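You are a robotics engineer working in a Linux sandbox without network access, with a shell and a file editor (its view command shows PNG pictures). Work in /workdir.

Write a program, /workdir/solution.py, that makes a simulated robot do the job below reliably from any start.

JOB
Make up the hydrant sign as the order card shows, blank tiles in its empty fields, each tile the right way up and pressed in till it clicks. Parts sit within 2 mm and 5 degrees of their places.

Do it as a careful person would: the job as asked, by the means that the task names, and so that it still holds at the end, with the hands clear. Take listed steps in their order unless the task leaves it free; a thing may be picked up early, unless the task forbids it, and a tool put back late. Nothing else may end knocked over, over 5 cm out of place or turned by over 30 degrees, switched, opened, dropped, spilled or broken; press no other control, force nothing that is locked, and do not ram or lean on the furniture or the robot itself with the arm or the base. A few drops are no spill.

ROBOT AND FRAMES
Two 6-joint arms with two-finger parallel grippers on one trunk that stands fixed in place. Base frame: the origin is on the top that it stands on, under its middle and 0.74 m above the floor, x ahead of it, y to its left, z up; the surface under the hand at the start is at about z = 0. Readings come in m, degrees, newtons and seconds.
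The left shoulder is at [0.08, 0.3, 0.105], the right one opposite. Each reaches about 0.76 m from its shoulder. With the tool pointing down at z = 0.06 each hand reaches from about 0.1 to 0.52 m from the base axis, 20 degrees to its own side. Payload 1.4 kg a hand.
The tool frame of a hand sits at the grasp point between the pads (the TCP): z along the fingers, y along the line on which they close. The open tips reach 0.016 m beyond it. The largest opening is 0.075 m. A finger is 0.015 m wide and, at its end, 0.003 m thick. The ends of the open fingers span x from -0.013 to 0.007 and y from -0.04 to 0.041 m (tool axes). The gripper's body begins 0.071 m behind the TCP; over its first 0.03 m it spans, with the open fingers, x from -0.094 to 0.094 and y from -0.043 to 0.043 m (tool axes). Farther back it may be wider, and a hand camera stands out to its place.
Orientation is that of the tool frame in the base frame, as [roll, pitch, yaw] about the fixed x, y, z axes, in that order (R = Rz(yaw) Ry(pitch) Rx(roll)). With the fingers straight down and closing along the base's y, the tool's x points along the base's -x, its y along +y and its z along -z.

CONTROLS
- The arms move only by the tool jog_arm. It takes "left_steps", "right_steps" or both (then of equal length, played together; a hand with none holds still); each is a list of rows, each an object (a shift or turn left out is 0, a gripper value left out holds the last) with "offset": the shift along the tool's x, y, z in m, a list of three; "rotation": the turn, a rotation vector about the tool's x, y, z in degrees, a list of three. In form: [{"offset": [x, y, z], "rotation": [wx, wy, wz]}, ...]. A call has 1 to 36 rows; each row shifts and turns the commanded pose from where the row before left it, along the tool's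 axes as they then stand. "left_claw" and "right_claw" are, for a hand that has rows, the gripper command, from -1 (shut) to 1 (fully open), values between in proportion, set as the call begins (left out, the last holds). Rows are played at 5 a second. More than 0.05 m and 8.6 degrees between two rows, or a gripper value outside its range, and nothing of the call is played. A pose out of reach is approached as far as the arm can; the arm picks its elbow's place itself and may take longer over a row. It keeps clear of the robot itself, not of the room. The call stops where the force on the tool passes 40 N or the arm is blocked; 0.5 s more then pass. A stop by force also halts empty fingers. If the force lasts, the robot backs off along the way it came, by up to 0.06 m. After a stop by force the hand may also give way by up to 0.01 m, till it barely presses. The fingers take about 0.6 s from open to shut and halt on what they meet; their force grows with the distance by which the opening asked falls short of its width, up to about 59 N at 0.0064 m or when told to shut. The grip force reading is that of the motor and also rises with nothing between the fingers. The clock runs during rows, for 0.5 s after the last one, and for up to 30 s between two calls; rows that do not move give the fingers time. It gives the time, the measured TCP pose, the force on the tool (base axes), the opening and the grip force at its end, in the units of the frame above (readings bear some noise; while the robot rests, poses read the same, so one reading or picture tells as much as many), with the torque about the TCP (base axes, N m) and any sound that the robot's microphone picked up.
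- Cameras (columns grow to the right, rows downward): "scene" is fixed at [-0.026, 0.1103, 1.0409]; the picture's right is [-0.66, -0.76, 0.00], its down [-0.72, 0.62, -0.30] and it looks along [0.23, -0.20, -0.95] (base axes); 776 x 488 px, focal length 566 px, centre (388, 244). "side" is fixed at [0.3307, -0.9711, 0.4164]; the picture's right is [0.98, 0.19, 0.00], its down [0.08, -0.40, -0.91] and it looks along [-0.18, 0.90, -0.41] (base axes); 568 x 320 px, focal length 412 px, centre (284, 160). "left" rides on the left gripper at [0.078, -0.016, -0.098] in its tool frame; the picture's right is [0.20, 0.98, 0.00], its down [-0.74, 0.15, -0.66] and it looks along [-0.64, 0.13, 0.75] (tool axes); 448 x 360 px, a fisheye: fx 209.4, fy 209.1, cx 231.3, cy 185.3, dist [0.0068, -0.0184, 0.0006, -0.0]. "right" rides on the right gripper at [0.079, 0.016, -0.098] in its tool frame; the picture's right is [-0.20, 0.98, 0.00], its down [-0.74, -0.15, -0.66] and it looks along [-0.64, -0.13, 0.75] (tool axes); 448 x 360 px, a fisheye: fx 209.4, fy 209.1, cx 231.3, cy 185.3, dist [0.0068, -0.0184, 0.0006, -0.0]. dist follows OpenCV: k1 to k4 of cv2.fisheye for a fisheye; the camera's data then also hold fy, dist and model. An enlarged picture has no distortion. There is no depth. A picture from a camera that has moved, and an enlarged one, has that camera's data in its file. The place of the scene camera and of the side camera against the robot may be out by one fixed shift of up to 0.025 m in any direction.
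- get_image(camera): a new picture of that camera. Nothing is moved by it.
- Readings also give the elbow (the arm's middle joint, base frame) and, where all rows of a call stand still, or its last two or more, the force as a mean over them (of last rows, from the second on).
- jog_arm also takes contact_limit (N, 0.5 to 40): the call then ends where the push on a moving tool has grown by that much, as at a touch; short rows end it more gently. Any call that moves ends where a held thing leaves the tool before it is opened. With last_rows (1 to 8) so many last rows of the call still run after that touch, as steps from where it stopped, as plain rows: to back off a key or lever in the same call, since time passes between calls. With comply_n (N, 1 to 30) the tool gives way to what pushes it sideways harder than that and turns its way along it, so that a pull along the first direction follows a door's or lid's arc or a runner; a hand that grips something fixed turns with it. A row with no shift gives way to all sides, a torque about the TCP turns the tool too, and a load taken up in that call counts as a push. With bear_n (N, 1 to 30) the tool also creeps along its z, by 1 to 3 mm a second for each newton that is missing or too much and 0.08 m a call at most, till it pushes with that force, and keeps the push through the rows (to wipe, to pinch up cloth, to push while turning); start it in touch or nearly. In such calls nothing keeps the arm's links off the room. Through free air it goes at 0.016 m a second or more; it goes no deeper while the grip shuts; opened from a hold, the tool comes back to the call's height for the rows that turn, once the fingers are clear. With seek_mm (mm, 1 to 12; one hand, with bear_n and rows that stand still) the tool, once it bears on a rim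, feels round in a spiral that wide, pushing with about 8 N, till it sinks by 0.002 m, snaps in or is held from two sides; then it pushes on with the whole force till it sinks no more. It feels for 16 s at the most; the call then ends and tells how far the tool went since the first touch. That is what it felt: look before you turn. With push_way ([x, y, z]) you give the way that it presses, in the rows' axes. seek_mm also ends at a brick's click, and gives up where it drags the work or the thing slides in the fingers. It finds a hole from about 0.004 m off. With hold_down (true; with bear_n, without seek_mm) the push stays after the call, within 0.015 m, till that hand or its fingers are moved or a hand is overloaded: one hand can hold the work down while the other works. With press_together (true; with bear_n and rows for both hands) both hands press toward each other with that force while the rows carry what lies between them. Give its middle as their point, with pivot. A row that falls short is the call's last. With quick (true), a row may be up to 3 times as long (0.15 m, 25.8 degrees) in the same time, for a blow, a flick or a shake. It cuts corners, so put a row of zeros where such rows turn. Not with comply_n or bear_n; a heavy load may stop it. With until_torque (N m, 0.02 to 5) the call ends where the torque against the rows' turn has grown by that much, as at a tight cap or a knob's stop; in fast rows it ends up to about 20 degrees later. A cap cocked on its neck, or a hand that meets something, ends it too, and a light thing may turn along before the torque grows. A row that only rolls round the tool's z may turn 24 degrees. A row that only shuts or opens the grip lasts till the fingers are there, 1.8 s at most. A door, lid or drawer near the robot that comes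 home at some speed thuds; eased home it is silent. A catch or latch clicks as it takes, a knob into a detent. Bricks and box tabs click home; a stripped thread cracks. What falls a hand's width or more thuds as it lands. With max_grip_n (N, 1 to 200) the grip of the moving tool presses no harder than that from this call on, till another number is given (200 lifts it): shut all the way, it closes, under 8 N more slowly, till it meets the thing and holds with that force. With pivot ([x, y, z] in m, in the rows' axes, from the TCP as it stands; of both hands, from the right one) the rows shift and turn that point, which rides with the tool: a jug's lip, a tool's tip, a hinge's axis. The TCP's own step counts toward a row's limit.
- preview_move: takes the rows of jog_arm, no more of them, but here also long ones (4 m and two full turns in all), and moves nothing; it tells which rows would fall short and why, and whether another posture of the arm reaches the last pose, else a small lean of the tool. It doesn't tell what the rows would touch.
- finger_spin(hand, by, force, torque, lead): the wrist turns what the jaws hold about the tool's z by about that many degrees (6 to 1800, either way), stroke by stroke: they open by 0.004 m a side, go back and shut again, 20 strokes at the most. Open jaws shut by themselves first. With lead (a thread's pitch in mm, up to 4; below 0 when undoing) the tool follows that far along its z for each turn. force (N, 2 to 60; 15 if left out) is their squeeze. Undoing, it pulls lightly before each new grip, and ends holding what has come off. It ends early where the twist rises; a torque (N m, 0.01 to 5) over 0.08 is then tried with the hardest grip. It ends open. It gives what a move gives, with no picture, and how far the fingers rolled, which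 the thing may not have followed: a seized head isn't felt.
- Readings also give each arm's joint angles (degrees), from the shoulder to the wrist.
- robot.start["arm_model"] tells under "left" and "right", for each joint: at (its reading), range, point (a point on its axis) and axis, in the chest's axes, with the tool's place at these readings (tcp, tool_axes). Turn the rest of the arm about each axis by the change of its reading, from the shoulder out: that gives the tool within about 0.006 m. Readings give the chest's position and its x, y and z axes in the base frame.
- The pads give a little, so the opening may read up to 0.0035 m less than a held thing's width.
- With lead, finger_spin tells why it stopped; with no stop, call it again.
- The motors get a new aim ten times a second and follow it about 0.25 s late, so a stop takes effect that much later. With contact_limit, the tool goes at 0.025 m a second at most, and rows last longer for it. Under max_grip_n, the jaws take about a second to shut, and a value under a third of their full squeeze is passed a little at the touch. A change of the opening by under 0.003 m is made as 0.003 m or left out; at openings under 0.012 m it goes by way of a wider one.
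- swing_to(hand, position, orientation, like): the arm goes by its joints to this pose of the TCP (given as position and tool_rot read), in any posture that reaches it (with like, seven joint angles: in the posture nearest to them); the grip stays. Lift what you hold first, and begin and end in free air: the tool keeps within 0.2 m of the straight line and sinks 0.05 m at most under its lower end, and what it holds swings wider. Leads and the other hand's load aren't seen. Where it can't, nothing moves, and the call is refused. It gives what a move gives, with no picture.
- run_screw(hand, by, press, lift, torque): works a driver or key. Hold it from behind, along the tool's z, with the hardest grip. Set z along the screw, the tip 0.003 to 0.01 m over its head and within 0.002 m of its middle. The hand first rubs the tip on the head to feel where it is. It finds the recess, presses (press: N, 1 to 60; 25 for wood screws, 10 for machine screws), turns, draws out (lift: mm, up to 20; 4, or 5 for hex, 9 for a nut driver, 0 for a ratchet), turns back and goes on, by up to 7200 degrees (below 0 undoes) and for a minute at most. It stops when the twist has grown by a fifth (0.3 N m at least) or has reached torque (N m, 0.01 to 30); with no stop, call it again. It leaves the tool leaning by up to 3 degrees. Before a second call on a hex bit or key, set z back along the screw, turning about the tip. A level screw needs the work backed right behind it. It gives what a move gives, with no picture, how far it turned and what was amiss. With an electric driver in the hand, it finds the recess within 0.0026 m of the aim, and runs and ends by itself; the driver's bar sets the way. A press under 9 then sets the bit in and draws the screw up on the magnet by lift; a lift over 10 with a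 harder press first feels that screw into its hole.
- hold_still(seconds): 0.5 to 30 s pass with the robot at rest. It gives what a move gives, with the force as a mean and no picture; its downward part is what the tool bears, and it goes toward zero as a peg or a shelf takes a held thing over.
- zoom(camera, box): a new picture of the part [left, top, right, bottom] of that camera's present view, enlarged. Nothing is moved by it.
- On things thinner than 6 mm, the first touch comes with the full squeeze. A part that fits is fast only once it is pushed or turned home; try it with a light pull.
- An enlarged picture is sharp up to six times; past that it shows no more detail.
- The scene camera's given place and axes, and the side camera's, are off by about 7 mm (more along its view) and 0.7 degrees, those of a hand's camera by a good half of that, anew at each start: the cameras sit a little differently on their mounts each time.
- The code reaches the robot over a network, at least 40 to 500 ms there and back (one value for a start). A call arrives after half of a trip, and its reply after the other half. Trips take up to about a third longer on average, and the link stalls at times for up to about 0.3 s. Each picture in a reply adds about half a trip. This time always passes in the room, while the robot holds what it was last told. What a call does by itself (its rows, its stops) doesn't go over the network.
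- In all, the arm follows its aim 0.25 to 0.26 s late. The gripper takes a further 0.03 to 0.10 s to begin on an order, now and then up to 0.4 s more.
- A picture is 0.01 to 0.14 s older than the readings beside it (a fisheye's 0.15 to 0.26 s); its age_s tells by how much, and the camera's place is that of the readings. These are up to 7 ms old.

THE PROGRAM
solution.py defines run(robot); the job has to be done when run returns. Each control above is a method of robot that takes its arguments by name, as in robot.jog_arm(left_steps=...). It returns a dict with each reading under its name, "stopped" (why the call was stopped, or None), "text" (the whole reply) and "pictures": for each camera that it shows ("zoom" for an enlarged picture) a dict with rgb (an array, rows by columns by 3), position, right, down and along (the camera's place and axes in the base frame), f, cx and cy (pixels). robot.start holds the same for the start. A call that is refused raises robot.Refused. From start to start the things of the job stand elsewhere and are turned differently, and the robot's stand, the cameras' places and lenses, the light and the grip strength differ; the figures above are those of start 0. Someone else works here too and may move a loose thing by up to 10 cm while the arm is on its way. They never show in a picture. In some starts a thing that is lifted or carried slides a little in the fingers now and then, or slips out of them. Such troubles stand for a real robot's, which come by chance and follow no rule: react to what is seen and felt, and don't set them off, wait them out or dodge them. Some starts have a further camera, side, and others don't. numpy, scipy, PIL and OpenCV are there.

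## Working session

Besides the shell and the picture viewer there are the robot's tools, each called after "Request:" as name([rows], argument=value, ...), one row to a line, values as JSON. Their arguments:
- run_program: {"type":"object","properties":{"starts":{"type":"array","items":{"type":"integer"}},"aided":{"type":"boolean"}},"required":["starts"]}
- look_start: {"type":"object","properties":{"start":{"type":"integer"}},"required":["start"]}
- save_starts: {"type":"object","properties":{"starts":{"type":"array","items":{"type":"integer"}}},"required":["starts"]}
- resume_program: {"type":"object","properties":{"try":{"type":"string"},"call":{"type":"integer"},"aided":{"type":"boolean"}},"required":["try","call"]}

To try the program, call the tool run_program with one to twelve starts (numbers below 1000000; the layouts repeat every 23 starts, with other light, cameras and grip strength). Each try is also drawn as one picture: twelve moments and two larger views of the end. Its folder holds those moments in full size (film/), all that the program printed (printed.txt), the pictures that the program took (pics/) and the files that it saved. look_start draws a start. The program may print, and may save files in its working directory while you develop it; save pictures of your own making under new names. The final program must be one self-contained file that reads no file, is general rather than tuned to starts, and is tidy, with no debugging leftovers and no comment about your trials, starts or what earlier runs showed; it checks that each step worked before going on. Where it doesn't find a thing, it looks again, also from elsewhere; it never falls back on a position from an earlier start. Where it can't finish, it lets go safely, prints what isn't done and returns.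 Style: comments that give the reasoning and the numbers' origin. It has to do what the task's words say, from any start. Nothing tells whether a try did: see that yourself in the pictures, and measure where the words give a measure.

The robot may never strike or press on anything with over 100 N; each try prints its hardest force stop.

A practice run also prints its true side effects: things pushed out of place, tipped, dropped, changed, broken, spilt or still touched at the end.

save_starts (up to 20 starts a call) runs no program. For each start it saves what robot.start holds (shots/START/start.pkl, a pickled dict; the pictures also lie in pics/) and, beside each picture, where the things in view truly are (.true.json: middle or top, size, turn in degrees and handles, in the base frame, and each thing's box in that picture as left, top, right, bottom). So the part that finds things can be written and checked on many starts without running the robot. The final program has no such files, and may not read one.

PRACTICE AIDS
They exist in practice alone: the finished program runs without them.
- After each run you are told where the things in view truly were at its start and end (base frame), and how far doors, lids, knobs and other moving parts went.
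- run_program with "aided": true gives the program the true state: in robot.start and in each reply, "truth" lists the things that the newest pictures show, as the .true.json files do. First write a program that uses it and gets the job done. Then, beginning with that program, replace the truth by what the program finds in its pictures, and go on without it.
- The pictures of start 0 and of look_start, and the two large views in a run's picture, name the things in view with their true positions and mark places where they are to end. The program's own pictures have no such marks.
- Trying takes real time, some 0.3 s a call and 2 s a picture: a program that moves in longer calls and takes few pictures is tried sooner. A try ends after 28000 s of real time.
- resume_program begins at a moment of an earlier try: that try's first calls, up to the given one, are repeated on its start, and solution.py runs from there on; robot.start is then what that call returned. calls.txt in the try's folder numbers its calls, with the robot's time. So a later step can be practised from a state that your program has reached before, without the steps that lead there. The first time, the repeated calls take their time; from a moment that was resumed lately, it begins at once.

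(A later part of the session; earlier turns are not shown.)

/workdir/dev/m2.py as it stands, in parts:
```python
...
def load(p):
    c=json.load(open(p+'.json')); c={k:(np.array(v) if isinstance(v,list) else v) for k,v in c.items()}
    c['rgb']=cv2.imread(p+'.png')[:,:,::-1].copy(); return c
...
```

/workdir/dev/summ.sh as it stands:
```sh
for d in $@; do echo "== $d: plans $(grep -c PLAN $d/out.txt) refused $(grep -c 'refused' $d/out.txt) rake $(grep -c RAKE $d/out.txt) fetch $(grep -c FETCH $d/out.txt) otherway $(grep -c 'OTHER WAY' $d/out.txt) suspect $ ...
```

Request:
run_program(starts=[133,134,135,136,137,138,139,140,141,142,144,149])

```text
start 133: the program ran to its end; ended at 1648 s after 1100 calls; force stops 0; side effects: none; picture: runs/045_start133/film.png
truly, at the start (base frame, m): letter tile middle [0.179, -0.247, 0.005], turned -93.0 degrees; digit tile middle [0.189, 0.281, 0.005], turned -72.0 degrees; digit tile middle [0.383, -0.212, 0.005], turned -93.0 degrees; digit tile middle [0.146, 0.133, 0.005], turned -75.0 degrees; number tile middle [0.383, -0.367, 0.005], turned 129.0 degrees; digit tile middle [0.254, -0.319, 0.005], turned -50.0 degrees; digit tile middle [0.289, 0.173, 0.005], turned -48.0 degrees; comma tile middle [0.303, 0.326, 0.005], turned 82.0 degrees; digit tile middle [0.366, -0.265, 0.005], turned -72.0 degrees; blank tile middle [0.256, -0.251, 0.005], turned -95.0 degrees; blank tile middle [0.393, 0.229, 0.005], turned -78.0 degrees; narrow blank tile middle [0.124, -0.141, 0.005], turned 25.0 degrees; blank tile middle [0.142, 0.221, 0.005], turned -124.0 degrees; blank tile middle [0.36, 0.289, 0.005], turned -94.0 degrees; digit tile middle [0.217, 0.182, 0.005], turned -93.0 degrees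; comma tile middle [0.198, -0.432, 0.005], turned -1.0 degrees
truly, at the end (base frame, m): letter tile middle [0.374, 0.067, 0.017], turned -90.0 degrees; digit tile middle [0.374, 0.03, 0.017], turned -90.0 degrees; digit tile middle [0.374, 0.002, 0.017], turned -90.0 degrees; digit tile middle [0.374, -0.025, 0.017], turned -90.0 degrees; number tile middle [0.378, -0.092, 0.017], turned -90.0 degrees; digit tile middle [0.315, 0.069, 0.017], turned -90.0 degrees; digit tile middle [0.315, 0.041, 0.017], turned -90.0 degrees; comma tile middle [0.315, 0.02, 0.017], turned -89.0 degrees; digit tile middle [0.315, -0.001, 0.017], turned -90.0 degrees; blank tile middle [0.315, -0.067, 0.017], turned 90.0 degrees; blank tile middle [0.315, -0.039, 0.017], turned -90.0 degrees; narrow blank tile middle [0.315, -0.088, 0.017], turned 90.0 degrees; blank tile middle [0.315, -0.109, 0.017], turned -90.0 degrees; blank tile middle [0.263, 0.015, 0.017], turned -90.0 degrees; digit tile middle [0.263, -0.013, 0.017], turned -90.0 degrees; comma tile middle [0.263, -0.034, 0.017], turned -91.0 degrees
Done: every tile has snapped in, and the sign reads as the card does.

start 134: the program ran to its end; ended at 1326 s after 917 calls; force stops 0; side effects: none; picture: runs/045_start134/film.png
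truly, at the start (base frame, m): letter tile middle [0.182, -0.457, 0.005], turned 64.0 degrees; digit tile middle [0.274, 0.101, 0.005], turned -95.0 degrees; digit tile middle [0.372, -0.437, 0.005], turned -28.0 degrees; digit tile middle [0.164, -0.02, 0.005], turned -86.0 degrees; number tile middle [0.402, -0.547, 0.005], turned -102.0 degrees; digit tile middle [0.196, -0.592, 0.005], turned -14.0 degrees; digit tile middle [0.244, -0.031, 0.005], turned -72.0 degrees; comma tile middle [0.096, 0.027, 0.005], turned 158.0 degrees; digit tile middle [0.306, -0.478, 0.005], turned -118.0 degrees; blank tile middle [0.24, -0.41, 0.005], turned -89.0 degrees; blank tile middle [0.393, 0.029, 0.005], turned -65.0 degrees; narrow blank tile middle [0.148, -0.283, 0.005], turned 0.0 degrees; blank tile middle [0.315, -0.032, 0.005], turned -73.0 degrees; blank tile middle [0.419, 0.123, 0.005], turned -98.0 degrees; digit tile middle [0.231, 0.048, 0.005], turned -87.0 degrees; comma tile middle [0.079, -0.476, 0.005], turned 18.0 degrees
truly, at the end (base frame, m): letter tile middle [0.374, -0.134, 0.017], turned -90.0 degrees; digit tile middle [0.315, -0.131, 0.017], turned -90.0 degrees; digit tile middle [0.374, -0.198, 0.017], turned -89.0 degrees; digit tile middle [0.374, -0.225, 0.017], turned -90.0 degrees; number tile middle [0.378, -0.292, 0.017], turned -90.0 degrees; digit tile middle [0.374, -0.17, 0.017], turned -90.0 degrees; digit tile middle [0.315, -0.159, 0.017], turned -90.0 degrees; comma tile middle [0.263, -0.234, 0.017], turned -90.0 degrees; digit tile middle [0.315, -0.201, 0.017], turned -90.0 degrees; blank tile middle [0.315, -0.239, 0.017], turned -90.0 degrees; blank tile middle [0.263, -0.185, 0.017], turned -90.0 degrees; narrow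 blank tile middle [0.315, -0.288, 0.017], turned -90.0 degrees; blank tile middle [0.315, -0.267, 0.017], turned -90.0 degrees; blank tile middle [0.315, -0.309, 0.017], turned 91.0 degrees; digit tile middle [0.263, -0.213, 0.017], turned -90.0 degrees; comma tile middle [0.315, -0.18, 0.017], turned -90.0 degrees
Done: every tile has snapped in, and the sign reads as the card does.

start 135: the program ran to its end; ended at 1299 s after 911 calls; force stops 0; side effects: none; picture: runs/045_start135/film.png
truly, at the start (base frame, m): letter tile middle [0.18, -0.193, 0.005], turned -90.0 degrees; digit tile middle [0.377, 0.426, 0.005], turned -93.0 degrees; digit tile middle [0.41, -0.137, 0.005], turned -68.0 degrees; digit tile middle [0.131, 0.216, 0.005], turned -64.0 degrees; number tile middle [0.476, -0.183, 0.005], turned 28.0 degrees; digit tile middle [0.199, -0.139, 0.005], turned -92.0 degrees; digit tile middle [0.265, 0.261, 0.005], turned 152.0 degrees; comma tile middle [0.223, 0.435, 0.005], turned 53.0 degrees; digit tile middle [0.381, -0.191, 0.005], turned -75.0 degrees; blank tile middle [0.274, -0.148, 0.005], turned -16.0 degrees; blank tile middle [0.412, 0.328, 0.005], turned -81.0 degrees; narrow blank tile middle [0.129, -0.007, 0.005], turned 97.0 degrees; blank tile middle [0.318, 0.386, 0.005], turned -80.0 degrees; blank tile middle [0.415, 0.381, 0.005], turned -102.0 degrees; digit tile middle [0.204, 0.303, 0.005], turned -94.0 degrees; comma tile middle [0.282, -0.249, 0.005], turned 126.0 degrees
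truly, at the end (base frame, m): letter tile middle [0.374, 0.166, 0.017], turned -90.0 degrees; digit tile middle [0.374, 0.13, 0.017], turned -90.0 degrees; digit tile middle [0.374, 0.102, 0.017], turned -89.0 degrees; digit tile middle [0.374, 0.075, 0.017], turned -90.0 degrees; number tile middle [0.378, 0.008, 0.017], turned -90.0 degrees; digit tile middle [0.315, 0.169, 0.017], turned -90.0 degrees; digit tile middle [0.315, 0.141, 0.017], turned -90.0 degrees; comma tile middle [0.315, 0.12, 0.017], turned -91.0 degrees; digit tile middle [0.315, 0.099, 0.017], turned -90.0 degrees; blank tile middle [0.263, 0.115, 0.017], turned 91.0 degrees; blank tile middle [0.315, 0.061, 0.017], turned 90.0 degrees; narrow blank tile middle [0.315, 0.012, 0.017], turned 89.0 degrees; blank tile middle [0.315, -0.009, 0.017], turned 90.0 degrees; blank tile middle [0.315, 0.033, 0.017], turned -90.0 degrees; digit tile middle [0.263, 0.087, 0.017], turned -90.0 degrees; comma tile middle [0.263, 0.066, 0.017], turned -90.0 degrees
Done: every tile has snapped in, and the sign reads as the card does.

start 136: the program ran to its end; ended at 1366 s after 908 calls; force stops 0; side effects: none; picture: runs/045_start136/film.png
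truly, at the start (base frame, m): letter tile middle [0.125, -0.161, 0.005], turned 145.0 degrees; digit tile middle [0.33, 0.33, 0.005], turned -67.0 degrees; digit tile middle [0.389, -0.245, 0.005], turned 39.0 degrees; digit tile middle [0.137, 0.084, 0.005], turned -98.0 degrees; number tile middle [0.406, -0.321, 0.005], turned -39.0 degrees; digit tile middle [0.222, -0.272, 0.005], turned -92.0 degrees; digit tile middle [0.274, 0.164, 0.005], turned -78.0 degrees; comma tile middle [0.173, 0.283, 0.005], turned -70.0 degrees; digit tile middle [0.326, -0.26, 0.005], turned -108.0 degrees; blank tile middle [0.312, -0.203, 0.005], turned -102.0 degrees; blank tile middle [0.298, 0.277, 0.005], turned -74.0 degrees; narrow blank tile middle [0.059, -0.171, 0.005], turned -44.0 degrees; blank tile middle [0.138, 0.197, 0.005], turned -60.0 degrees; blank tile middle [0.376, 0.245, 0.005], turned -98.0 degrees; digit tile middle [0.202, 0.189, 0.005], turned -94.0 degrees; comma tile middle [0.208, -0.341, 0.005], turned -53.0 degrees
truly, at the end (base frame, m): letter tile middle [0.374, 0.067, 0.017], turned -90.0 degrees; digit tile middle [0.374, 0.03, 0.017], turned -90.0 degrees; digit tile middle [0.374, 0.002, 0.017], turned -90.0 degrees; digit tile middle [0.374, -0.025, 0.017], turned -89.0 degrees; number tile middle [0.378, -0.092, 0.017], turned -90.0 degrees; digit tile middle [0.315, 0.069, 0.017], turned -90.0 degrees; digit tile middle [0.315, 0.041, 0.017], turned -90.0 degrees; comma tile middle [0.315, 0.02, 0.017], turned -90.0 degrees; digit tile middle [0.315, -0.001, 0.017], turned -90.0 degrees; blank tile middle [0.315, -0.067, 0.017], turned 90.0 degrees; blank tile middle [0.315, -0.109, 0.017], turned -90.0 degrees; narrow blank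 tile middle [0.315, -0.088, 0.017], turned -90.0 degrees; blank tile middle [0.315, -0.039, 0.017], turned -90.0 degrees; blank tile middle [0.263, 0.015, 0.017], turned -90.0 degrees; digit tile middle [0.263, -0.013, 0.017], turned -90.0 degrees; comma tile middle [0.263, -0.034, 0.017], turned -90.0 degrees
Done: every tile has snapped in, and the sign reads as the card does.

start 137: the program ran to its end; ended at 1534 s after 897 calls; force stops 0; side effects: none; picture: runs/045_start137/film.png
truly, at the start (base frame, m): letter tile middle [0.128, -0.423, 0.005], turned -45.0 degrees; digit tile middle [0.283, 0.128, 0.005], turned -157.0 degrees; digit tile middle [0.445, -0.402, 0.005], turned -149.0 degrees; digit tile middle [0.147, -0.078, 0.005], turned -61.0 degrees; number tile middle [0.362, -0.556, 0.005], turned 18.0 degrees; digit tile middle [0.164, -0.604, 0.005], turned 91.0 degrees; digit tile middle [0.226, -0.024, 0.005], turned -57.0 degrees; comma tile middle [0.103, -0.028, 0.005], turned 69.0 degrees; digit tile middle [0.401, -0.473, 0.005], turned -69.0 degrees; blank tile middle [0.327, -0.453, 0.005], turned -75.0 degrees; blank tile middle [0.458, -0.054, 0.005], turned -67.0 degrees; narrow blank tile middle [0.165, -0.309, 0.005], turned -76.0 degrees; blank tile middle [0.214, 0.054, 0.005], turned -100.0 degrees; blank tile middle [0.468, 0.067, 0.005], turned -98.0 degrees; digit tile middle [0.407, 0.026, 0.005], turned -64.0 degrees; comma tile middle [0.14, -0.488, 0.005], turned 102.0 degrees
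truly, at the end (base frame, m): letter tile middle [0.374, -0.134, 0.017], turned -90.0 degrees; digit tile middle [0.374, -0.17, 0.017], turned -90.0 degrees; digit tile middle [0.374, -0.198, 0.017], turned -89.0 degrees; digit tile middle [0.374, -0.225, 0.017], turned -90.0 degrees; number tile middle [0.378, -0.292, 0.017], turned -90.0 degrees; digit tile middle [0.315, -0.132, 0.017], turned -90.0 degrees; digit tile middle [0.315, -0.159, 0.017], turned -90.0 degrees; comma tile middle [0.315, -0.18, 0.017], turned -90.0 degrees; digit tile middle [0.315, -0.201, 0.017], turned -90.0 degrees; blank tile middle [0.315, -0.239, 0.017], turned -90.0 degrees; blank tile middle [0.263, -0.185, 0.017], turned -90.0 degrees; narrow blank tile middle [0.315, -0.288, 0.017], turned -90.0 degrees; blank tile middle [0.315, -0.267, 0.017], turned 90.0 degrees; blank tile middle [0.315, -0.309, 0.017], turned 91.0 degrees; digit tile middle [0.263, -0.213, 0.017], turned -90.0 degrees; comma tile middle [0.263, -0.234, 0.017], turned -91.0 degrees
Done: every tile has snapped in, and the sign reads as the card does.

start 138: the program ran to its end; ended at 1631 s after 1014 calls; force stops 0; side effects: none; picture: runs/045_start138/film.png
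truly, at the start (base frame, m): letter tile middle [0.227, -0.402, 0.005], turned -122.0 degrees; digit tile middle [0.286, 0.223, 0.005], turned -123.0 degrees; digit tile middle [0.422, -0.304, 0.005], turned 138.0 degrees; digit tile middle [0.239, 0.068, 0.005], turned -87.0 degrees; number tile middle [0.434, -0.367, 0.005], turned -141.0 degrees; digit tile middle [0.343, -0.495, 0.005], turned 63.0 degrees; digit tile middle [0.305, 0.08, 0.005], turned -82.0 degrees; comma tile middle [0.35, 0.312, 0.005], turned -173.0 degrees; digit tile middle [0.343, -0.407, 0.005], turned -96.0 degrees; blank tile middle [0.275, -0.35, 0.005], turned -74.0 degrees; blank tile middle [0.391, 0.128, 0.005], turned -103.0 degrees; narrow blank tile middle [0.117, -0.221, 0.005], turned 65.0 degrees; blank tile middle [0.15, 0.069, 0.005], turned -55.0 degrees; blank tile middle [0.37, 0.21, 0.005], turned -76.0 degrees; digit tile middle [0.25, 0.163, 0.005], turned -57.0 degrees; comma tile middle [0.108, -0.514, 0.005], turned -169.0 degrees
truly, at the end (base frame, m): letter tile middle [0.374, -0.033, 0.017], turned -90.0 degrees; digit tile middle [0.315, -0.032, 0.017], turned -90.0 degrees; digit tile middle [0.374, -0.098, 0.017], turned -90.0 degrees; digit tile middle [0.374, -0.125, 0.017], turned -90.0 degrees; number tile middle [0.378, -0.192, 0.017], turned -90.0 degrees; digit tile middle [0.374, -0.071, 0.017], turned -90.0 degrees; digit tile middle [0.315, -0.059, 0.017], turned -89.0 degrees; comma tile middle [0.263, -0.134, 0.017], turned -90.0 degrees; digit tile middle [0.315, -0.101, 0.017], turned -90.0 degrees; blank tile middle [0.315, -0.167, 0.017], turned -90.0 degrees; blank tile middle [0.315, -0.209, 0.017], turned 90.0 degrees; narrow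 blank tile middle [0.315, -0.188, 0.017], turned -90.0 degrees; blank tile middle [0.263, -0.085, 0.017], turned -90.0 degrees; blank tile middle [0.315, -0.139, 0.017], turned -90.0 degrees; digit tile middle [0.263, -0.113, 0.017], turned -90.0 degrees; comma tile middle [0.315, -0.08, 0.017], turned -90.0 degrees
Done: every tile has snapped in, and the sign reads as the card does.

start 139: the program ran to its end; ended at 20 s after 15 calls; force stops 0; side effects: none; picture: runs/045_start139/film.png
truly, at the start (base frame, m): letter tile middle [0.149, -0.446, 0.005], turned -62.0 degrees; digit tile middle [0.273, 0.129, 0.005], turned -54.0 degrees; digit tile middle [0.404, -0.417, 0.005], turned 162.0 degrees; digit tile middle [0.141, -0.085, 0.005], turned -121.0 degrees; number tile middle [0.43, -0.521, 0.005], turned 99.0 degrees; digit tile middle [0.309, -0.534, 0.005], turned 38.0 degrees; digit tile middle [0.326, -0.024, 0.005], turned -97.0 degrees; comma tile middle [0.13, -0.007, 0.005], turned -88.0 degrees; digit tile middle [0.246, -0.425, 0.005], turned -108.0 degrees; blank tile middle [0.314, -0.415, 0.005], turned -66.0 degrees; blank tile middle [0.481, 0.026, 0.005], turned -109.0 degrees; narrow blank tile middle [0.151, -0.289, 0.005], turned 157.0 degrees; blank tile middle [0.213, -0.051, 0.005], turned -68.0 degrees; blank tile middle [0.424, 0.118, 0.005], turned -95.0 degrees; digit tile middle [0.252, 0.018, 0.005], turned -115.0 degrees; comma tile middle [0.145, -0.563, 0.005], turned 37.0 degrees
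truly, at the end (base frame, m): letter tile middle [0.149, -0.446, 0.005], turned -62.0 degrees; digit tile middle [0.273, 0.129, 0.005], turned -54.0 degrees; digit tile middle [0.404, -0.417, 0.005], turned 162.0 degrees; digit tile middle [0.141, -0.085, 0.005], turned -121.0 degrees; number tile middle [0.43, -0.521, 0.005], turned 99.0 degrees; digit tile middle [0.309, -0.534, 0.005], turned 38.0 degrees; digit tile middle [0.326, -0.024, 0.005], turned -97.0 degrees; comma tile middle [0.13, -0.007, 0.005], turned -88.0 degrees; digit tile middle [0.246, -0.425, 0.005], turned -108.0 degrees; blank tile middle [0.314, -0.415, 0.005], turned -66.0 degrees; blank tile middle [0.481, 0.026, 0.005], turned -109.0 degrees; narrow blank tile middle [0.151, -0.289, 0.005], turned 157.0 degrees; blank tile middle [0.213, -0.051, 0.005], turned -68.0 degrees; blank tile middle [0.424, 0.118, 0.005], turned -95.0 degrees; digit tile middle [0.252, 0.018, 0.005], turned -115.0 degrees; comma tile middle [0.145, -0.563, 0.005], turned 37.0 degrees
Stopped: the right arm cannot swing there: it found no way there; nothing moved.
Not done: these fields, counted in reading order, are not as the card shows: 1, 2, 3, 4, 5, 6, 7, 8, 9, 10, 11, 12, 13, 14, 15, 16, 17.

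start 140: the program ran to its end; ended at 1232 s after 789 calls; force stops 0; side effects: none; picture: runs/045_start140/film.png
truly, at the start (base frame, m): letter tile middle [0.129, -0.459, 0.005], turned -84.0 degrees; digit tile middle [0.296, 0.145, 0.005], turned -64.0 degrees; digit tile middle [0.387, -0.442, 0.005], turned -76.0 degrees; digit tile middle [0.176, -0.024, 0.005], turned -104.0 degrees; number tile middle [0.452, -0.378, 0.005], turned -93.0 degrees; digit tile middle [0.341, -0.591, 0.005], turned -156.0 degrees; digit tile middle [0.259, -0.022, 0.005], turned -90.0 degrees; comma tile middle [0.154, 0.034, 0.005], turned -155.0 degrees; digit tile middle [0.395, -0.504, 0.005], turned -112.0 degrees; blank tile middle [0.252, -0.412, 0.005], turned -122.0 degrees; blank tile middle [0.443, -0.036, 0.005], turned -70.0 degrees; narrow blank tile middle [0.172, -0.293, 0.005], turned 14.0 degrees; blank tile middle [0.256, 0.079, 0.005], turned -106.0 degrees; blank tile middle [0.379, 0.105, 0.005], turned -103.0 degrees; digit tile middle [0.349, 0.057, 0.005], turned -95.0 degrees; comma tile middle [0.139, -0.557, 0.005], turned -75.0 degrees
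truly, at the end (base frame, m): letter tile middle [0.374, -0.133, 0.017], turned -90.0 degrees; digit tile middle [0.315, -0.132, 0.017], turned -90.0 degrees; digit tile middle [0.374, -0.198, 0.017], turned -90.0 degrees; digit tile middle [0.374, -0.225, 0.017], turned -91.0 degrees; number tile middle [0.378, -0.292, 0.017], turned -90.0 degrees; digit tile middle [0.374, -0.17, 0.017], turned -90.0 degrees; digit tile middle [0.315, -0.159, 0.017], turned -90.0 degrees; comma tile middle [0.263, -0.234, 0.017], turned -90.0 degrees; digit tile middle [0.315, -0.201, 0.017], turned -90.0 degrees; blank tile middle [0.315, -0.267, 0.017], turned 90.0 degrees; blank tile middle [0.263, -0.185, 0.017], turned -90.0 degrees; narrow blank tile middle [0.315, -0.288, 0.017], turned -91.0 degrees; blank tile middle [0.315, -0.239, 0.017], turned 90.0 degrees; blank tile middle [0.315, -0.309, 0.017], turned 90.0 degrees; digit tile middle [0.263, -0.213, 0.017], turned -90.0 degrees; comma tile middle [0.315, -0.18, 0.017], turned -90.0 degrees
Done: every tile has snapped in, and the sign reads as the card does.

start 141: the program ran to its end; ended at 1312 s after 878 calls; force stops 0; side effects: none; picture: runs/045_start141/film.png
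truly, at the start (base frame, m): letter tile middle [0.238, -0.259, 0.005], turned -117.0 degrees; digit tile middle [0.173, 0.267, 0.005], turned -89.0 degrees; digit tile middle [0.449, -0.203, 0.005], turned -37.0 degrees; digit tile middle [0.19, 0.152, 0.005], turned -111.0 degrees; number tile middle [0.416, -0.308, 0.005], turned -6.0 degrees; digit tile middle [0.396, -0.377, 0.005], turned 51.0 degrees; digit tile middle [0.291, 0.17, 0.005], turned -81.0 degrees; comma tile middle [0.35, 0.309, 0.005], turned -83.0 degrees; digit tile middle [0.327, -0.256, 0.005], turned -88.0 degrees; blank tile middle [0.345, -0.206, 0.005], turned -95.0 degrees; blank tile middle [0.405, 0.228, 0.005], turned -72.0 degrees; narrow blank tile middle [0.15, -0.186, 0.005], turned -166.0 degrees; blank tile middle [0.169, 0.208, 0.005], turned -54.0 degrees; blank tile middle [0.447, 0.163, 0.005], turned -128.0 degrees; digit tile middle [0.318, 0.263, 0.005], turned -105.0 degrees; comma tile middle [0.198, -0.425, 0.005], turned 34.0 degrees
truly, at the end (base frame, m): letter tile middle [0.374, 0.067, 0.017], turned -90.0 degrees; digit tile middle [0.374, 0.03, 0.017], turned -90.0 degrees; digit tile middle [0.374, 0.002, 0.017], turned -90.0 degrees; digit tile middle [0.374, -0.025, 0.017], turned -90.0 degrees; number tile middle [0.378, -0.092, 0.017], turned -90.0 degrees; digit tile middle [0.315, 0.068, 0.017], turned -90.0 degrees; digit tile middle [0.315, 0.041, 0.017], turned -90.0 degrees; comma tile middle [0.315, 0.02, 0.017], turned -91.0 degrees; digit tile middle [0.315, -0.001, 0.017], turned -90.0 degrees; blank tile middle [0.315, -0.067, 0.017], turned 91.0 degrees; blank tile middle [0.263, 0.015, 0.017], turned 90.0 degrees; narrow blank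 tile middle [0.315, -0.088, 0.017], turned -90.0 degrees; blank tile middle [0.315, -0.109, 0.017], turned -90.0 degrees; blank tile middle [0.315, -0.039, 0.017], turned -90.0 degrees; digit tile middle [0.263, -0.013, 0.017], turned -90.0 degrees; comma tile middle [0.263, -0.034, 0.017], turned -90.0 degrees
Done: every tile has snapped in, and the sign reads as the card does.

start 142: the program ran to its end; ended at 1331 s after 833 calls; force stops 0; side effects: none; picture: runs/045_start142/film.png
truly, at the start (base frame, m): letter tile middle [0.227, -0.325, 0.005], turned -113.0 degrees; digit tile middle [0.238, 0.236, 0.005], turned -73.0 degrees; digit tile middle [0.359, -0.257, 0.005], turned -70.0 degrees; digit tile middle [0.173, 0.08, 0.005], turned -81.0 degrees; number tile middle [0.447, -0.415, 0.005], turned -67.0 degrees; digit tile middle [0.315, -0.415, 0.005], turned -118.0 degrees; digit tile middle [0.276, 0.126, 0.005], turned -84.0 degrees; comma tile middle [0.298, 0.266, 0.005], turned -99.0 degrees; digit tile middle [0.414, -0.347, 0.005], turned -130.0 degrees; blank tile middle [0.146, -0.16, 0.005], turned 65.0 degrees; blank tile middle [0.456, 0.198, 0.005], turned -115.0 degrees; narrow blank tile middle [0.29, -0.299, 0.005], turned -135.0 degrees; blank tile middle [0.245, 0.17, 0.005], turned -90.0 degrees; blank tile middle [0.379, 0.255, 0.005], turned -91.0 degrees; digit tile middle [0.38, 0.18, 0.005], turned -100.0 degrees; comma tile middle [0.305, -0.499, 0.005], turned 62.0 degrees
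truly, at the end (base frame, m): letter tile middle [0.374, 0.017, 0.017], turned -90.0 degrees; digit tile middle [0.374, -0.02, 0.017], turned -90.0 degrees; digit tile middle [0.374, -0.048, 0.017], turned -90.0 degrees; digit tile middle [0.374, -0.075, 0.017], turned -90.0 degrees; number tile middle [0.378, -0.142, 0.017], turned -90.0 degrees; digit tile middle [0.315, 0.018, 0.017], turned -90.0 degrees; digit tile middle [0.315, -0.009, 0.017], turned -90.0 degrees; comma tile middle [0.315, -0.03, 0.017], turned -90.0 degrees; digit tile middle [0.315, -0.051, 0.017], turned -90.0 degrees; blank tile middle [0.315, -0.117, 0.017], turned 90.0 degrees; blank tile middle [0.263, -0.035, 0.017], turned 90.0 degrees; narrow blank tile middle [0.315, -0.138, 0.017], turned 90.0 degrees; blank tile middle [0.315, -0.089, 0.017], turned 90.0 degrees; blank tile middle [0.315, -0.159, 0.017], turned -90.0 degrees; digit tile middle [0.263, -0.063, 0.017], turned -90.0 degrees; comma tile middle [0.263, -0.084, 0.017], turned -90.0 degrees
Done: every tile has snapped in, and the sign reads as the card does.

start 144: the program ran to its end; ended at 1281 s after 835 calls; force stops 0; side effects: none; picture: runs/045_start144/film.png
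truly, at the start (base frame, m): letter tile middle [0.146, -0.247, 0.005], turned 120.0 degrees; digit tile middle [0.325, 0.236, 0.005], turned -83.0 degrees; digit tile middle [0.372, -0.316, 0.005], turned -84.0 degrees; digit tile middle [0.168, 0.054, 0.005], turned -90.0 degrees; number tile middle [0.506, -0.307, 0.005], turned 143.0 degrees; digit tile middle [0.232, -0.286, 0.005], turned -58.0 degrees; digit tile middle [0.227, 0.115, 0.005], turned -97.0 degrees; comma tile middle [0.165, 0.25, 0.005], turned -96.0 degrees; digit tile middle [0.328, -0.364, 0.005], turned -98.0 degrees; blank tile middle [0.297, -0.256, 0.005], turned 167.0 degrees; blank tile middle [0.402, 0.183, 0.005], turned -80.0 degrees; narrow blank tile middle [0.234, -0.236, 0.005], turned -83.0 degrees; blank tile middle [0.187, 0.204, 0.005], turned -121.0 degrees; blank tile middle [0.428, 0.267, 0.005], turned -113.0 degrees; digit tile middle [0.316, 0.168, 0.005], turned -77.0 degrees; comma tile middle [0.258, -0.359, 0.005], turned 105.0 degrees
truly, at the end (base frame, m): letter tile middle [0.374, 0.016, 0.017], turned -90.0 degrees; digit tile middle [0.315, 0.019, 0.017], turned -90.0 degrees; digit tile middle [0.374, -0.048, 0.017], turned -91.0 degrees; digit tile middle [0.374, -0.075, 0.017], turned -89.0 degrees; number tile middle [0.378, -0.142, 0.017], turned -90.0 degrees; digit tile middle [0.374, -0.021, 0.017], turned -90.0 degrees; digit tile middle [0.315, -0.009, 0.017], turned -90.0 degrees; comma tile middle [0.263, -0.084, 0.017], turned -91.0 degrees; digit tile middle [0.315, -0.051, 0.017], turned -90.0 degrees; blank tile middle [0.315, -0.117, 0.017], turned -90.0 degrees; blank tile middle [0.263, -0.035, 0.017], turned 90.0 degrees; narrow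 blank tile middle [0.315, -0.138, 0.017], turned -90.0 degrees; blank tile middle [0.315, -0.089, 0.017], turned 90.0 degrees; blank tile middle [0.315, -0.159, 0.017], turned 90.0 degrees; digit tile middle [0.263, -0.063, 0.017], turned -90.0 degrees; comma tile middle [0.315, -0.03, 0.017], turned -90.0 degrees
Done: every tile has snapped in, and the sign reads as the card does.

start 149: the program ran to its end; ended at 1432 s after 987 calls; force stops 0; side effects: none; picture: runs/045_start149/film.png
truly, at the start (base frame, m): letter tile middle [0.215, -0.181, 0.005], turned 66.0 degrees; digit tile middle [0.319, 0.399, 0.005], turned -81.0 degrees; digit tile middle [0.371, -0.109, 0.005], turned -60.0 degrees; digit tile middle [0.169, 0.158, 0.005], turned -93.0 degrees; number tile middle [0.46, -0.22, 0.005], turned 18.0 degrees; digit tile middle [0.383, -0.251, 0.005], turned -89.0 degrees; digit tile middle [0.272, 0.273, 0.005], turned -56.0 degrees; comma tile middle [0.202, 0.403, 0.005], turned -51.0 degrees; digit tile middle [0.329, -0.186, 0.005], turned -102.0 degrees; blank tile middle [0.28, -0.118, 0.005], turned -76.0 degrees; blank tile middle [0.39, 0.333, 0.005], turned -113.0 degrees; narrow blank tile middle [0.108, -0.003, 0.005], turned 145.0 degrees; blank tile middle [0.126, 0.22, 0.005], turned -90.0 degrees; blank tile middle [0.479, 0.306, 0.005], turned -66.0 degrees; digit tile middle [0.266, 0.343, 0.005], turned -83.0 degrees; comma tile middle [0.294, -0.305, 0.005], turned -73.0 degrees
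truly, at the end (base frame, m): letter tile middle [0.374, 0.166, 0.017], turned -90.0 degrees; digit tile middle [0.315, 0.168, 0.017], turned -90.0 degrees; digit tile middle [0.374, 0.102, 0.017], turned -90.0 degrees; digit tile middle [0.374, 0.075, 0.017], turned -90.0 degrees; number tile middle [0.378, 0.008, 0.017], turned -90.0 degrees; digit tile middle [0.374, 0.13, 0.017], turned -90.0 degrees; digit tile middle [0.315, 0.141, 0.017], turned -90.0 degrees; comma tile middle [0.315, 0.12, 0.017], turned -91.0 degrees; digit tile middle [0.315, 0.099, 0.017], turned -90.0 degrees; blank tile middle [0.263, 0.115, 0.017], turned 90.0 degrees; blank tile middle [0.315, 0.033, 0.017], turned -90.0 degrees; narrow blank tile middle [0.315, 0.012, 0.017], turned 90.0 degrees; blank tile middle [0.315, -0.008, 0.017], turned -90.0 degrees; blank tile middle [0.315, 0.061, 0.017], turned 90.0 degrees; digit tile middle [0.263, 0.087, 0.017], turned -90.0 degrees; comma tile middle [0.263, 0.066, 0.017], turned -90.0 degrees
Done: every tile has snapped in, and the sign reads as the card does.
```

```bash
cd /workdir; cut -c1-220 runs/045_start139/out.txt | head -50; cat runs/045_start139/calls.txt; python3 - <<'EOF'
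import pickle
for n,name,kw,r in pickle.load(open('/workdir/runs/045_start139/log.pkl','rb')):
    print(n,name,{k:(v if not isinstance(v,list) else [round(x,2) for x in v]) for k,v in kw.items() if k in('hand','like')}, r.get('right_joint angles'), r.get('stopped'))
EOF
bash dev/summ.sh runs/045_*
```

```text
[8 8s] sign 1.0 [ 327.13 -207.21   26.39    0.51    0.32  -90.25] [ 325.89 -207.52   29.69    0.65    0.06  -90.27]
[11 14s] Error Traceback (most recent call last):
  File "solution.py", line 798, in swing
    self.reply = self.robot.swing_to(
                 ~~~~~~~~~~~~~~~~~~~^
        hand=self.name, position=(T[:3, 3] / 1000).tolist(), like=np.insert(angles, 2, 0).tolist(),
        ^^^^^^^^^^^^^^^^^^^^^^^^^^^^^^^^^^^^^^^^^^^^^^^^^^^^^^^^^^^^^^^^^^^^^^^^^^^^^^^^^^^^^^^^^^^
        orientation=Rotation.from_matrix(T[:3, :3]).as_euler("xyz", degrees=True).tolist())
        ^^^^^^^^^^^^^^^^^^^^^^^^^^^^^^^^^^^^^^^^^^^^^^^^^^^^^^^^^^^^^^^^^^^^^^^^^^^^^^^^^^^
  File "solution.py", line 2104, in call
    r=getattr(s.robot,name)(**kw); s.n+=1; s.t=r.get('time_s',s.t)
           ~~~~~~~~~~~~^^
Refused: it found no way there; nothing moved

The above exception was the direct cause of the following exception:

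Traceback (most recent call last):
  File "solution.py", line 2067, in run
    job.prepare()
    ~~~~~~~~~~~^^
  File "solution.py", line 1412, in prepare
    self.find_card()
    ~~~~~~~~~~~~~~^^
  File "solution.py", line 1229, in find_card
    arm.swing(angles)
    ~~~~~~~~~^^^^^^^^
  File "solution.py", line 802, in swing
    raise Trouble(f"the {self.name} arm cannot swing there: {refusal}") from refusal
<run_path>.Trouble: the right arm cannot swing there: it found no way there; nothing moved

[14 20s] FILLED 0
[14 20s] real 10.34 cpu 0.77
1 1.1 s swing_to
2 2.6 s swing_to
3 4.0 s swing_to
4 5.1 s swing_to
5 6.6 s swing_to
6 8.0 s swing_to
7 8.0 s get_image
8 8.2 s zoom
9 9.8 s swing_to
10 13.6 s jog_arm
11 14.4 s swing_to
12 18.3 s jog_arm
13 19.1 s swing_to
14 20.4 s swing_to
1 swing_to {'hand': 'left', 'like': [0.0, 0.0, 0.0, 100.0, 80.0, 90.0, 0.0]} [0.5, 26.2, 0.0, 73.5, 82.0, 89.8, 0.6] None
2 swing_to {'hand': 'left', 'like': [-70.0, 0.0, 0.0, 100.0, 80.0, 90.0, 0.0]} [0.5, 26.2, 0.0, 73.5, 82.0, 89.8, 0.6] None
3 swing_to {'hand': 'left', 'like': [-120.0, 10.0, 0.0, 95.0, 75.0, 90.0, 0.0]} [0.5, 26.2, 0.0, 73.5, 82.0, 89.8, 0.6] None
4 swing_to {'hand': 'right', 'like': [0.0, 0.0, 0.0, 100.0, 80.0, 90.0, 0.0]} [0.2, 0.4, 0.0, 99.7, 79.9, 89.9, 0.4] None
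5 swing_to {'hand': 'right', 'like': [-70.0, 0.0, 0.0, 100.0, 80.0, 90.0, 0.0]} [-69.9, -0.4, 0.0, 100.0, 79.5, 90.2, 0.2] None
6 swing_to {'hand': 'right', 'like': [-120.0, 10.0, 0.0, 95.0, 75.0, 90.0, 0.0]} [-120.1, 9.5, 0.0, 95.5, 74.8, 89.8, -0.1] None
7 get_image {} None None
8 zoom {} None None
9 swing_to {'hand': 'right', 'like': [-70.0, 0.0, 0.0, 100.0, 80.0, 90.0, 0.0]} [-70.3, 0.6, 0.0, 99.6, 79.5, 89.9, 0.1] None
10 jog_arm {} [-0.4, 0.1, 0.0, 100.2, 79.9, 89.9, -0.3] None
11 swing_to {'hand': 'right', 'like': [0.0, 0.0, 0.0, 100.0, 80.0, 90.0, 0.0]} [-0.4, 0.1, 0.0, 100.1, 80.0, 89.9, -0.3] None
12 jog_arm {} [-69.9, -0.6, 0.0, 100.4, 80.2, 90.1, 0.1] None
13 swing_to {'hand': 'right', 'like': [-70.0, 0.0, 0.0, 100.0, 80.0, 90.0, 0.0]} [-70.0, -0.2, 0.0, 100.4, 80.2, 90.1, 0.0] None
14 swing_to {'hand': 'right', 'like': [-120.0, 10.0, 0.0, 95.0, 75.0, 90.0, 0.0]} [-119.7, 9.5, 0.0, 95.5, 74.8, 90.0, 0.0] None
== runs/045_start133: plans 51 refused 16 rake 0 fetch 0 otherway 0 suspect 1
      3 no tile for an open field is in reach
      1 the fingers do not settle beside a tile
      1 the left arm was stopped on its way
== runs/045_start134: plans 65 refused 41 rake 1 fetch 0 otherway 0 suspect 0
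      3 no tile for an open field is in reach
      1 the left arm was stopped short of its aim
== runs/045_start135: plans 33 refused 5 rake 0 fetch 0 otherway 0 suspect 0
== runs/045_start136: plans 28 refused 2 rake 0 fetch 0 otherway 0 suspect 0
      1 the left arm was stopped short of its aim
== runs/045_start137: plans 48 refused 23 rake 0 fetch 0 otherway 0 suspect 0
      1 a tile is not where it was seen
      1 no tile for an open field is in reach
== runs/045_start138: plans 32 refused 5 rake 0 fetch 0 otherway 0 suspect 0
      1 a tile is not where it was seen
== runs/045_start139: plans 0 refused 1 rake 0 fetch 0 otherway 0 suspect 0
== runs/045_start140: plans 24 refused 2 rake 0 fetch 0 otherway 0 suspect 0
== runs/045_start141: plans 30 refused 6 rake 0 fetch 0 otherway 0 suspect 0
== runs/045_start142: plans 24 refused 0 rake 0 fetch 0 otherway 0 suspect 0
      1 a tile has slipped from the fingers
== runs/045_start144: plans 46 refused 22 rake 0 fetch 0 otherway 0 suspect 0
== runs/045_start149: plans 32 refused 6 rake 0 fetch 0 otherway 0 suspect 0
```

View /workdir/runs/045_start139/film.png

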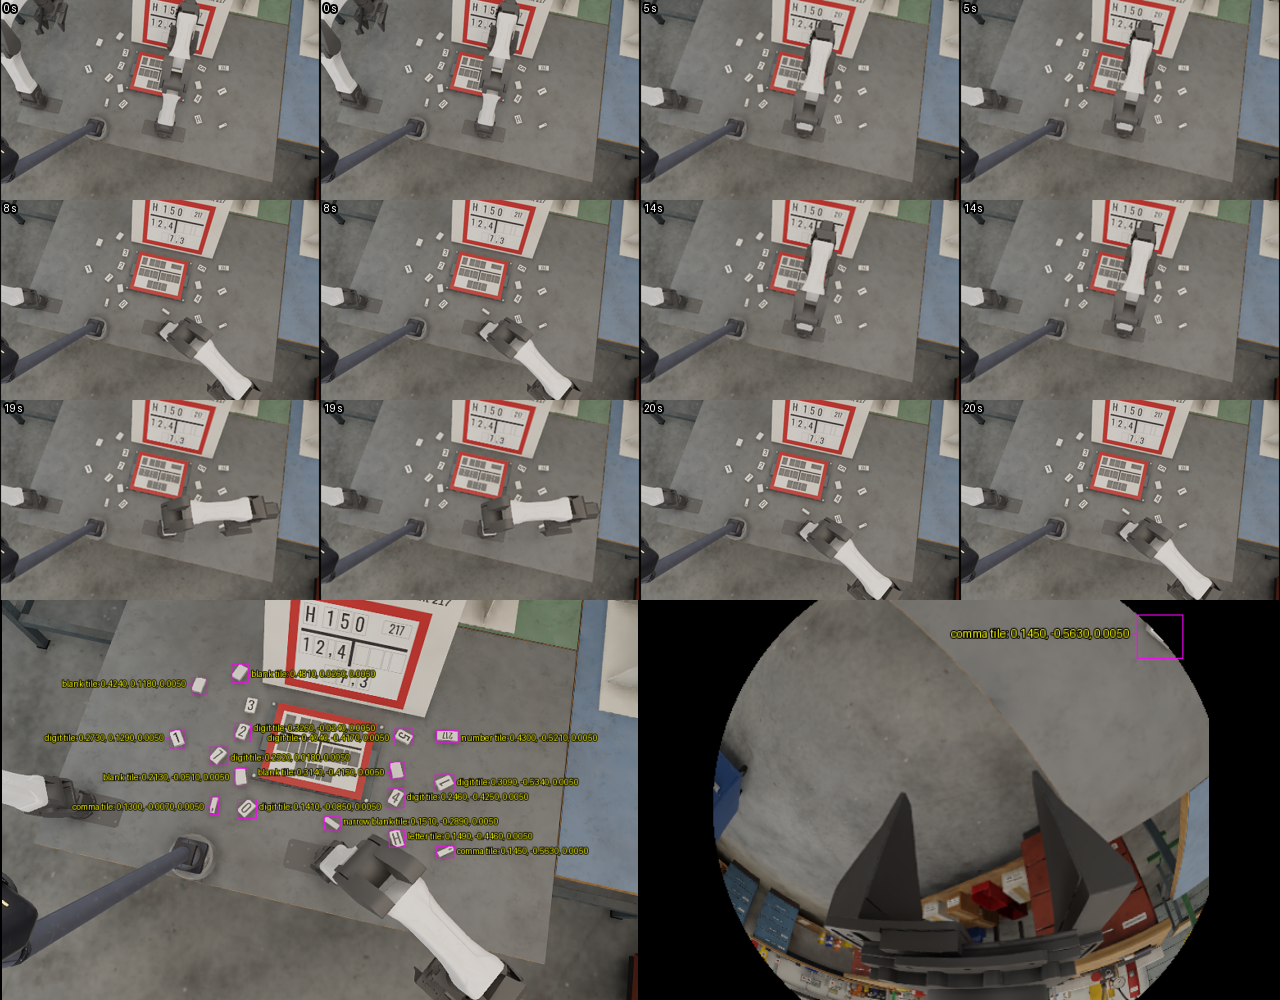

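```bash
cd /workdir && ls runs/0[34]*/o*cardwide.jpg | sed 's/runs.//; s/\/o/ /; s/_cardwide.jpg//' | awk '{a[$1]=a[$1]" "$2} END{for(k in a) print k,a[k]}' | sort; ls -d runs/0[34]*_start* | wc -l; cat dev/xprep.py; for d in $(ls runs/0[34]*/o*cardwide.jpg | xargs -n1 dirname | sort -u); do grep -m1 "sign " $d/out.txt | cut -c1-80; done
```

```text
034_start63  0014 0087
034_start64  0014 0097
035_start63  0014 0104
036_start102  0014 0098
036_start103  0014 0108
037_start108  0014 0112
037_start110  0014 0106
037_start112  0014 0108
037_start113  0014 0118
041_start120  0014 0110
044_start122  0014 0120
044_start123  0014 0108
044_start125  0014 0098
044_start126  0014 0098
044_start131  0014 0112
045_start136  0014 0116
045_start141  0014 0116
045_start142  0014 0102
045_start149  0014 0120
69
def main(robot):
    job=Job(robot); job.prepare(); checkpoint(job,'prep'); dbg('loose',len(job.loose),job.missing()); job.park()
def run(robot): harness(robot,main)
[8 8s] sign 1.0 [316.22 -24.16  26.78  -0.54  -0.49 -89.51] [314.95 -24.29  29.8
[8 8s] sign 1.0 [318.34 -15.67  20.96  -0.06  -0.42 -89.99] [318.27 -15.61  24.2
[8 8s] sign 1.0 [316.22 -24.16  26.78  -0.54  -0.49 -89.51] [314.95 -24.29  29.8
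[8 8s] sign 1.0 [332.6   27.76  38.35   0.36  -0.62 -89.89] [331.64  27.33  41.6
[8 9s] sign 1.0 [316.52  73.78  32.45  -0.32  -0.21 -90.44] [315.76  73.46  34.2
[8 10s] sign 1.0 [304.52  50.98  42.16   0.24   0.45 -89.98] [303.16  50.68  46.
[8 8s] sign 1.0 [326.1  -25.79  45.26   0.29  -0.2  -89.49] [324.47 -25.84  48.5
[8 8s] sign 1.0 [333.77  93.01  48.23   0.56   0.08 -90.2 ] [332.09  91.78  52.1
[8 8s] sign 1.0 [304.03  -8.23  38.66   0.19   0.13 -90.  ] [303.29  -8.26  40.6
[8 8s] sign 1.0 [326.26 -17.4   33.93   0.01  -0.75 -89.65] [324.15 -16.47  39.3
[8 8s] sign 1.0 [299.93 -10.59  31.05   0.4    0.63 -90.7 ] [298.93 -10.81  33.5
[8 8s] sign 1.0 [321.27 -12.89  26.93   0.52  -0.01 -89.69] [319.74 -13.23  30.1
[8 10s] sign 1.0 [315.46  31.06  21.6   -0.21  -0.47 -89.48] [314.23  30.79  25.
[8 9s] sign 1.0 [335.7   75.78  34.23   0.25  -0.78 -90.77] [334.95  75.5   36.9
[8 9s] sign 1.0 [298.97  30.88  42.74   0.16   0.29 -89.63] [298.02  30.52  45.7
[8 8s] sign 1.0 [324.98 -27.89  41.84   0.54  -0.58 -90.74] [322.62 -27.61  46.3
[8 8s] sign 1.0 [316.81 -16.11  42.55   0.75   0.1  -90.27] [315.73 -16.42  46.0
[8 8s] sign 1.0 [321.2  -75.59  32.13  -0.41   0.09 -89.8 ] [319.87 -75.78  35.6
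[8 8s] sign 1.0 [308.28  72.92  26.75  -0.3   -0.08 -90.6 ] [306.92  72.64  29.4
```

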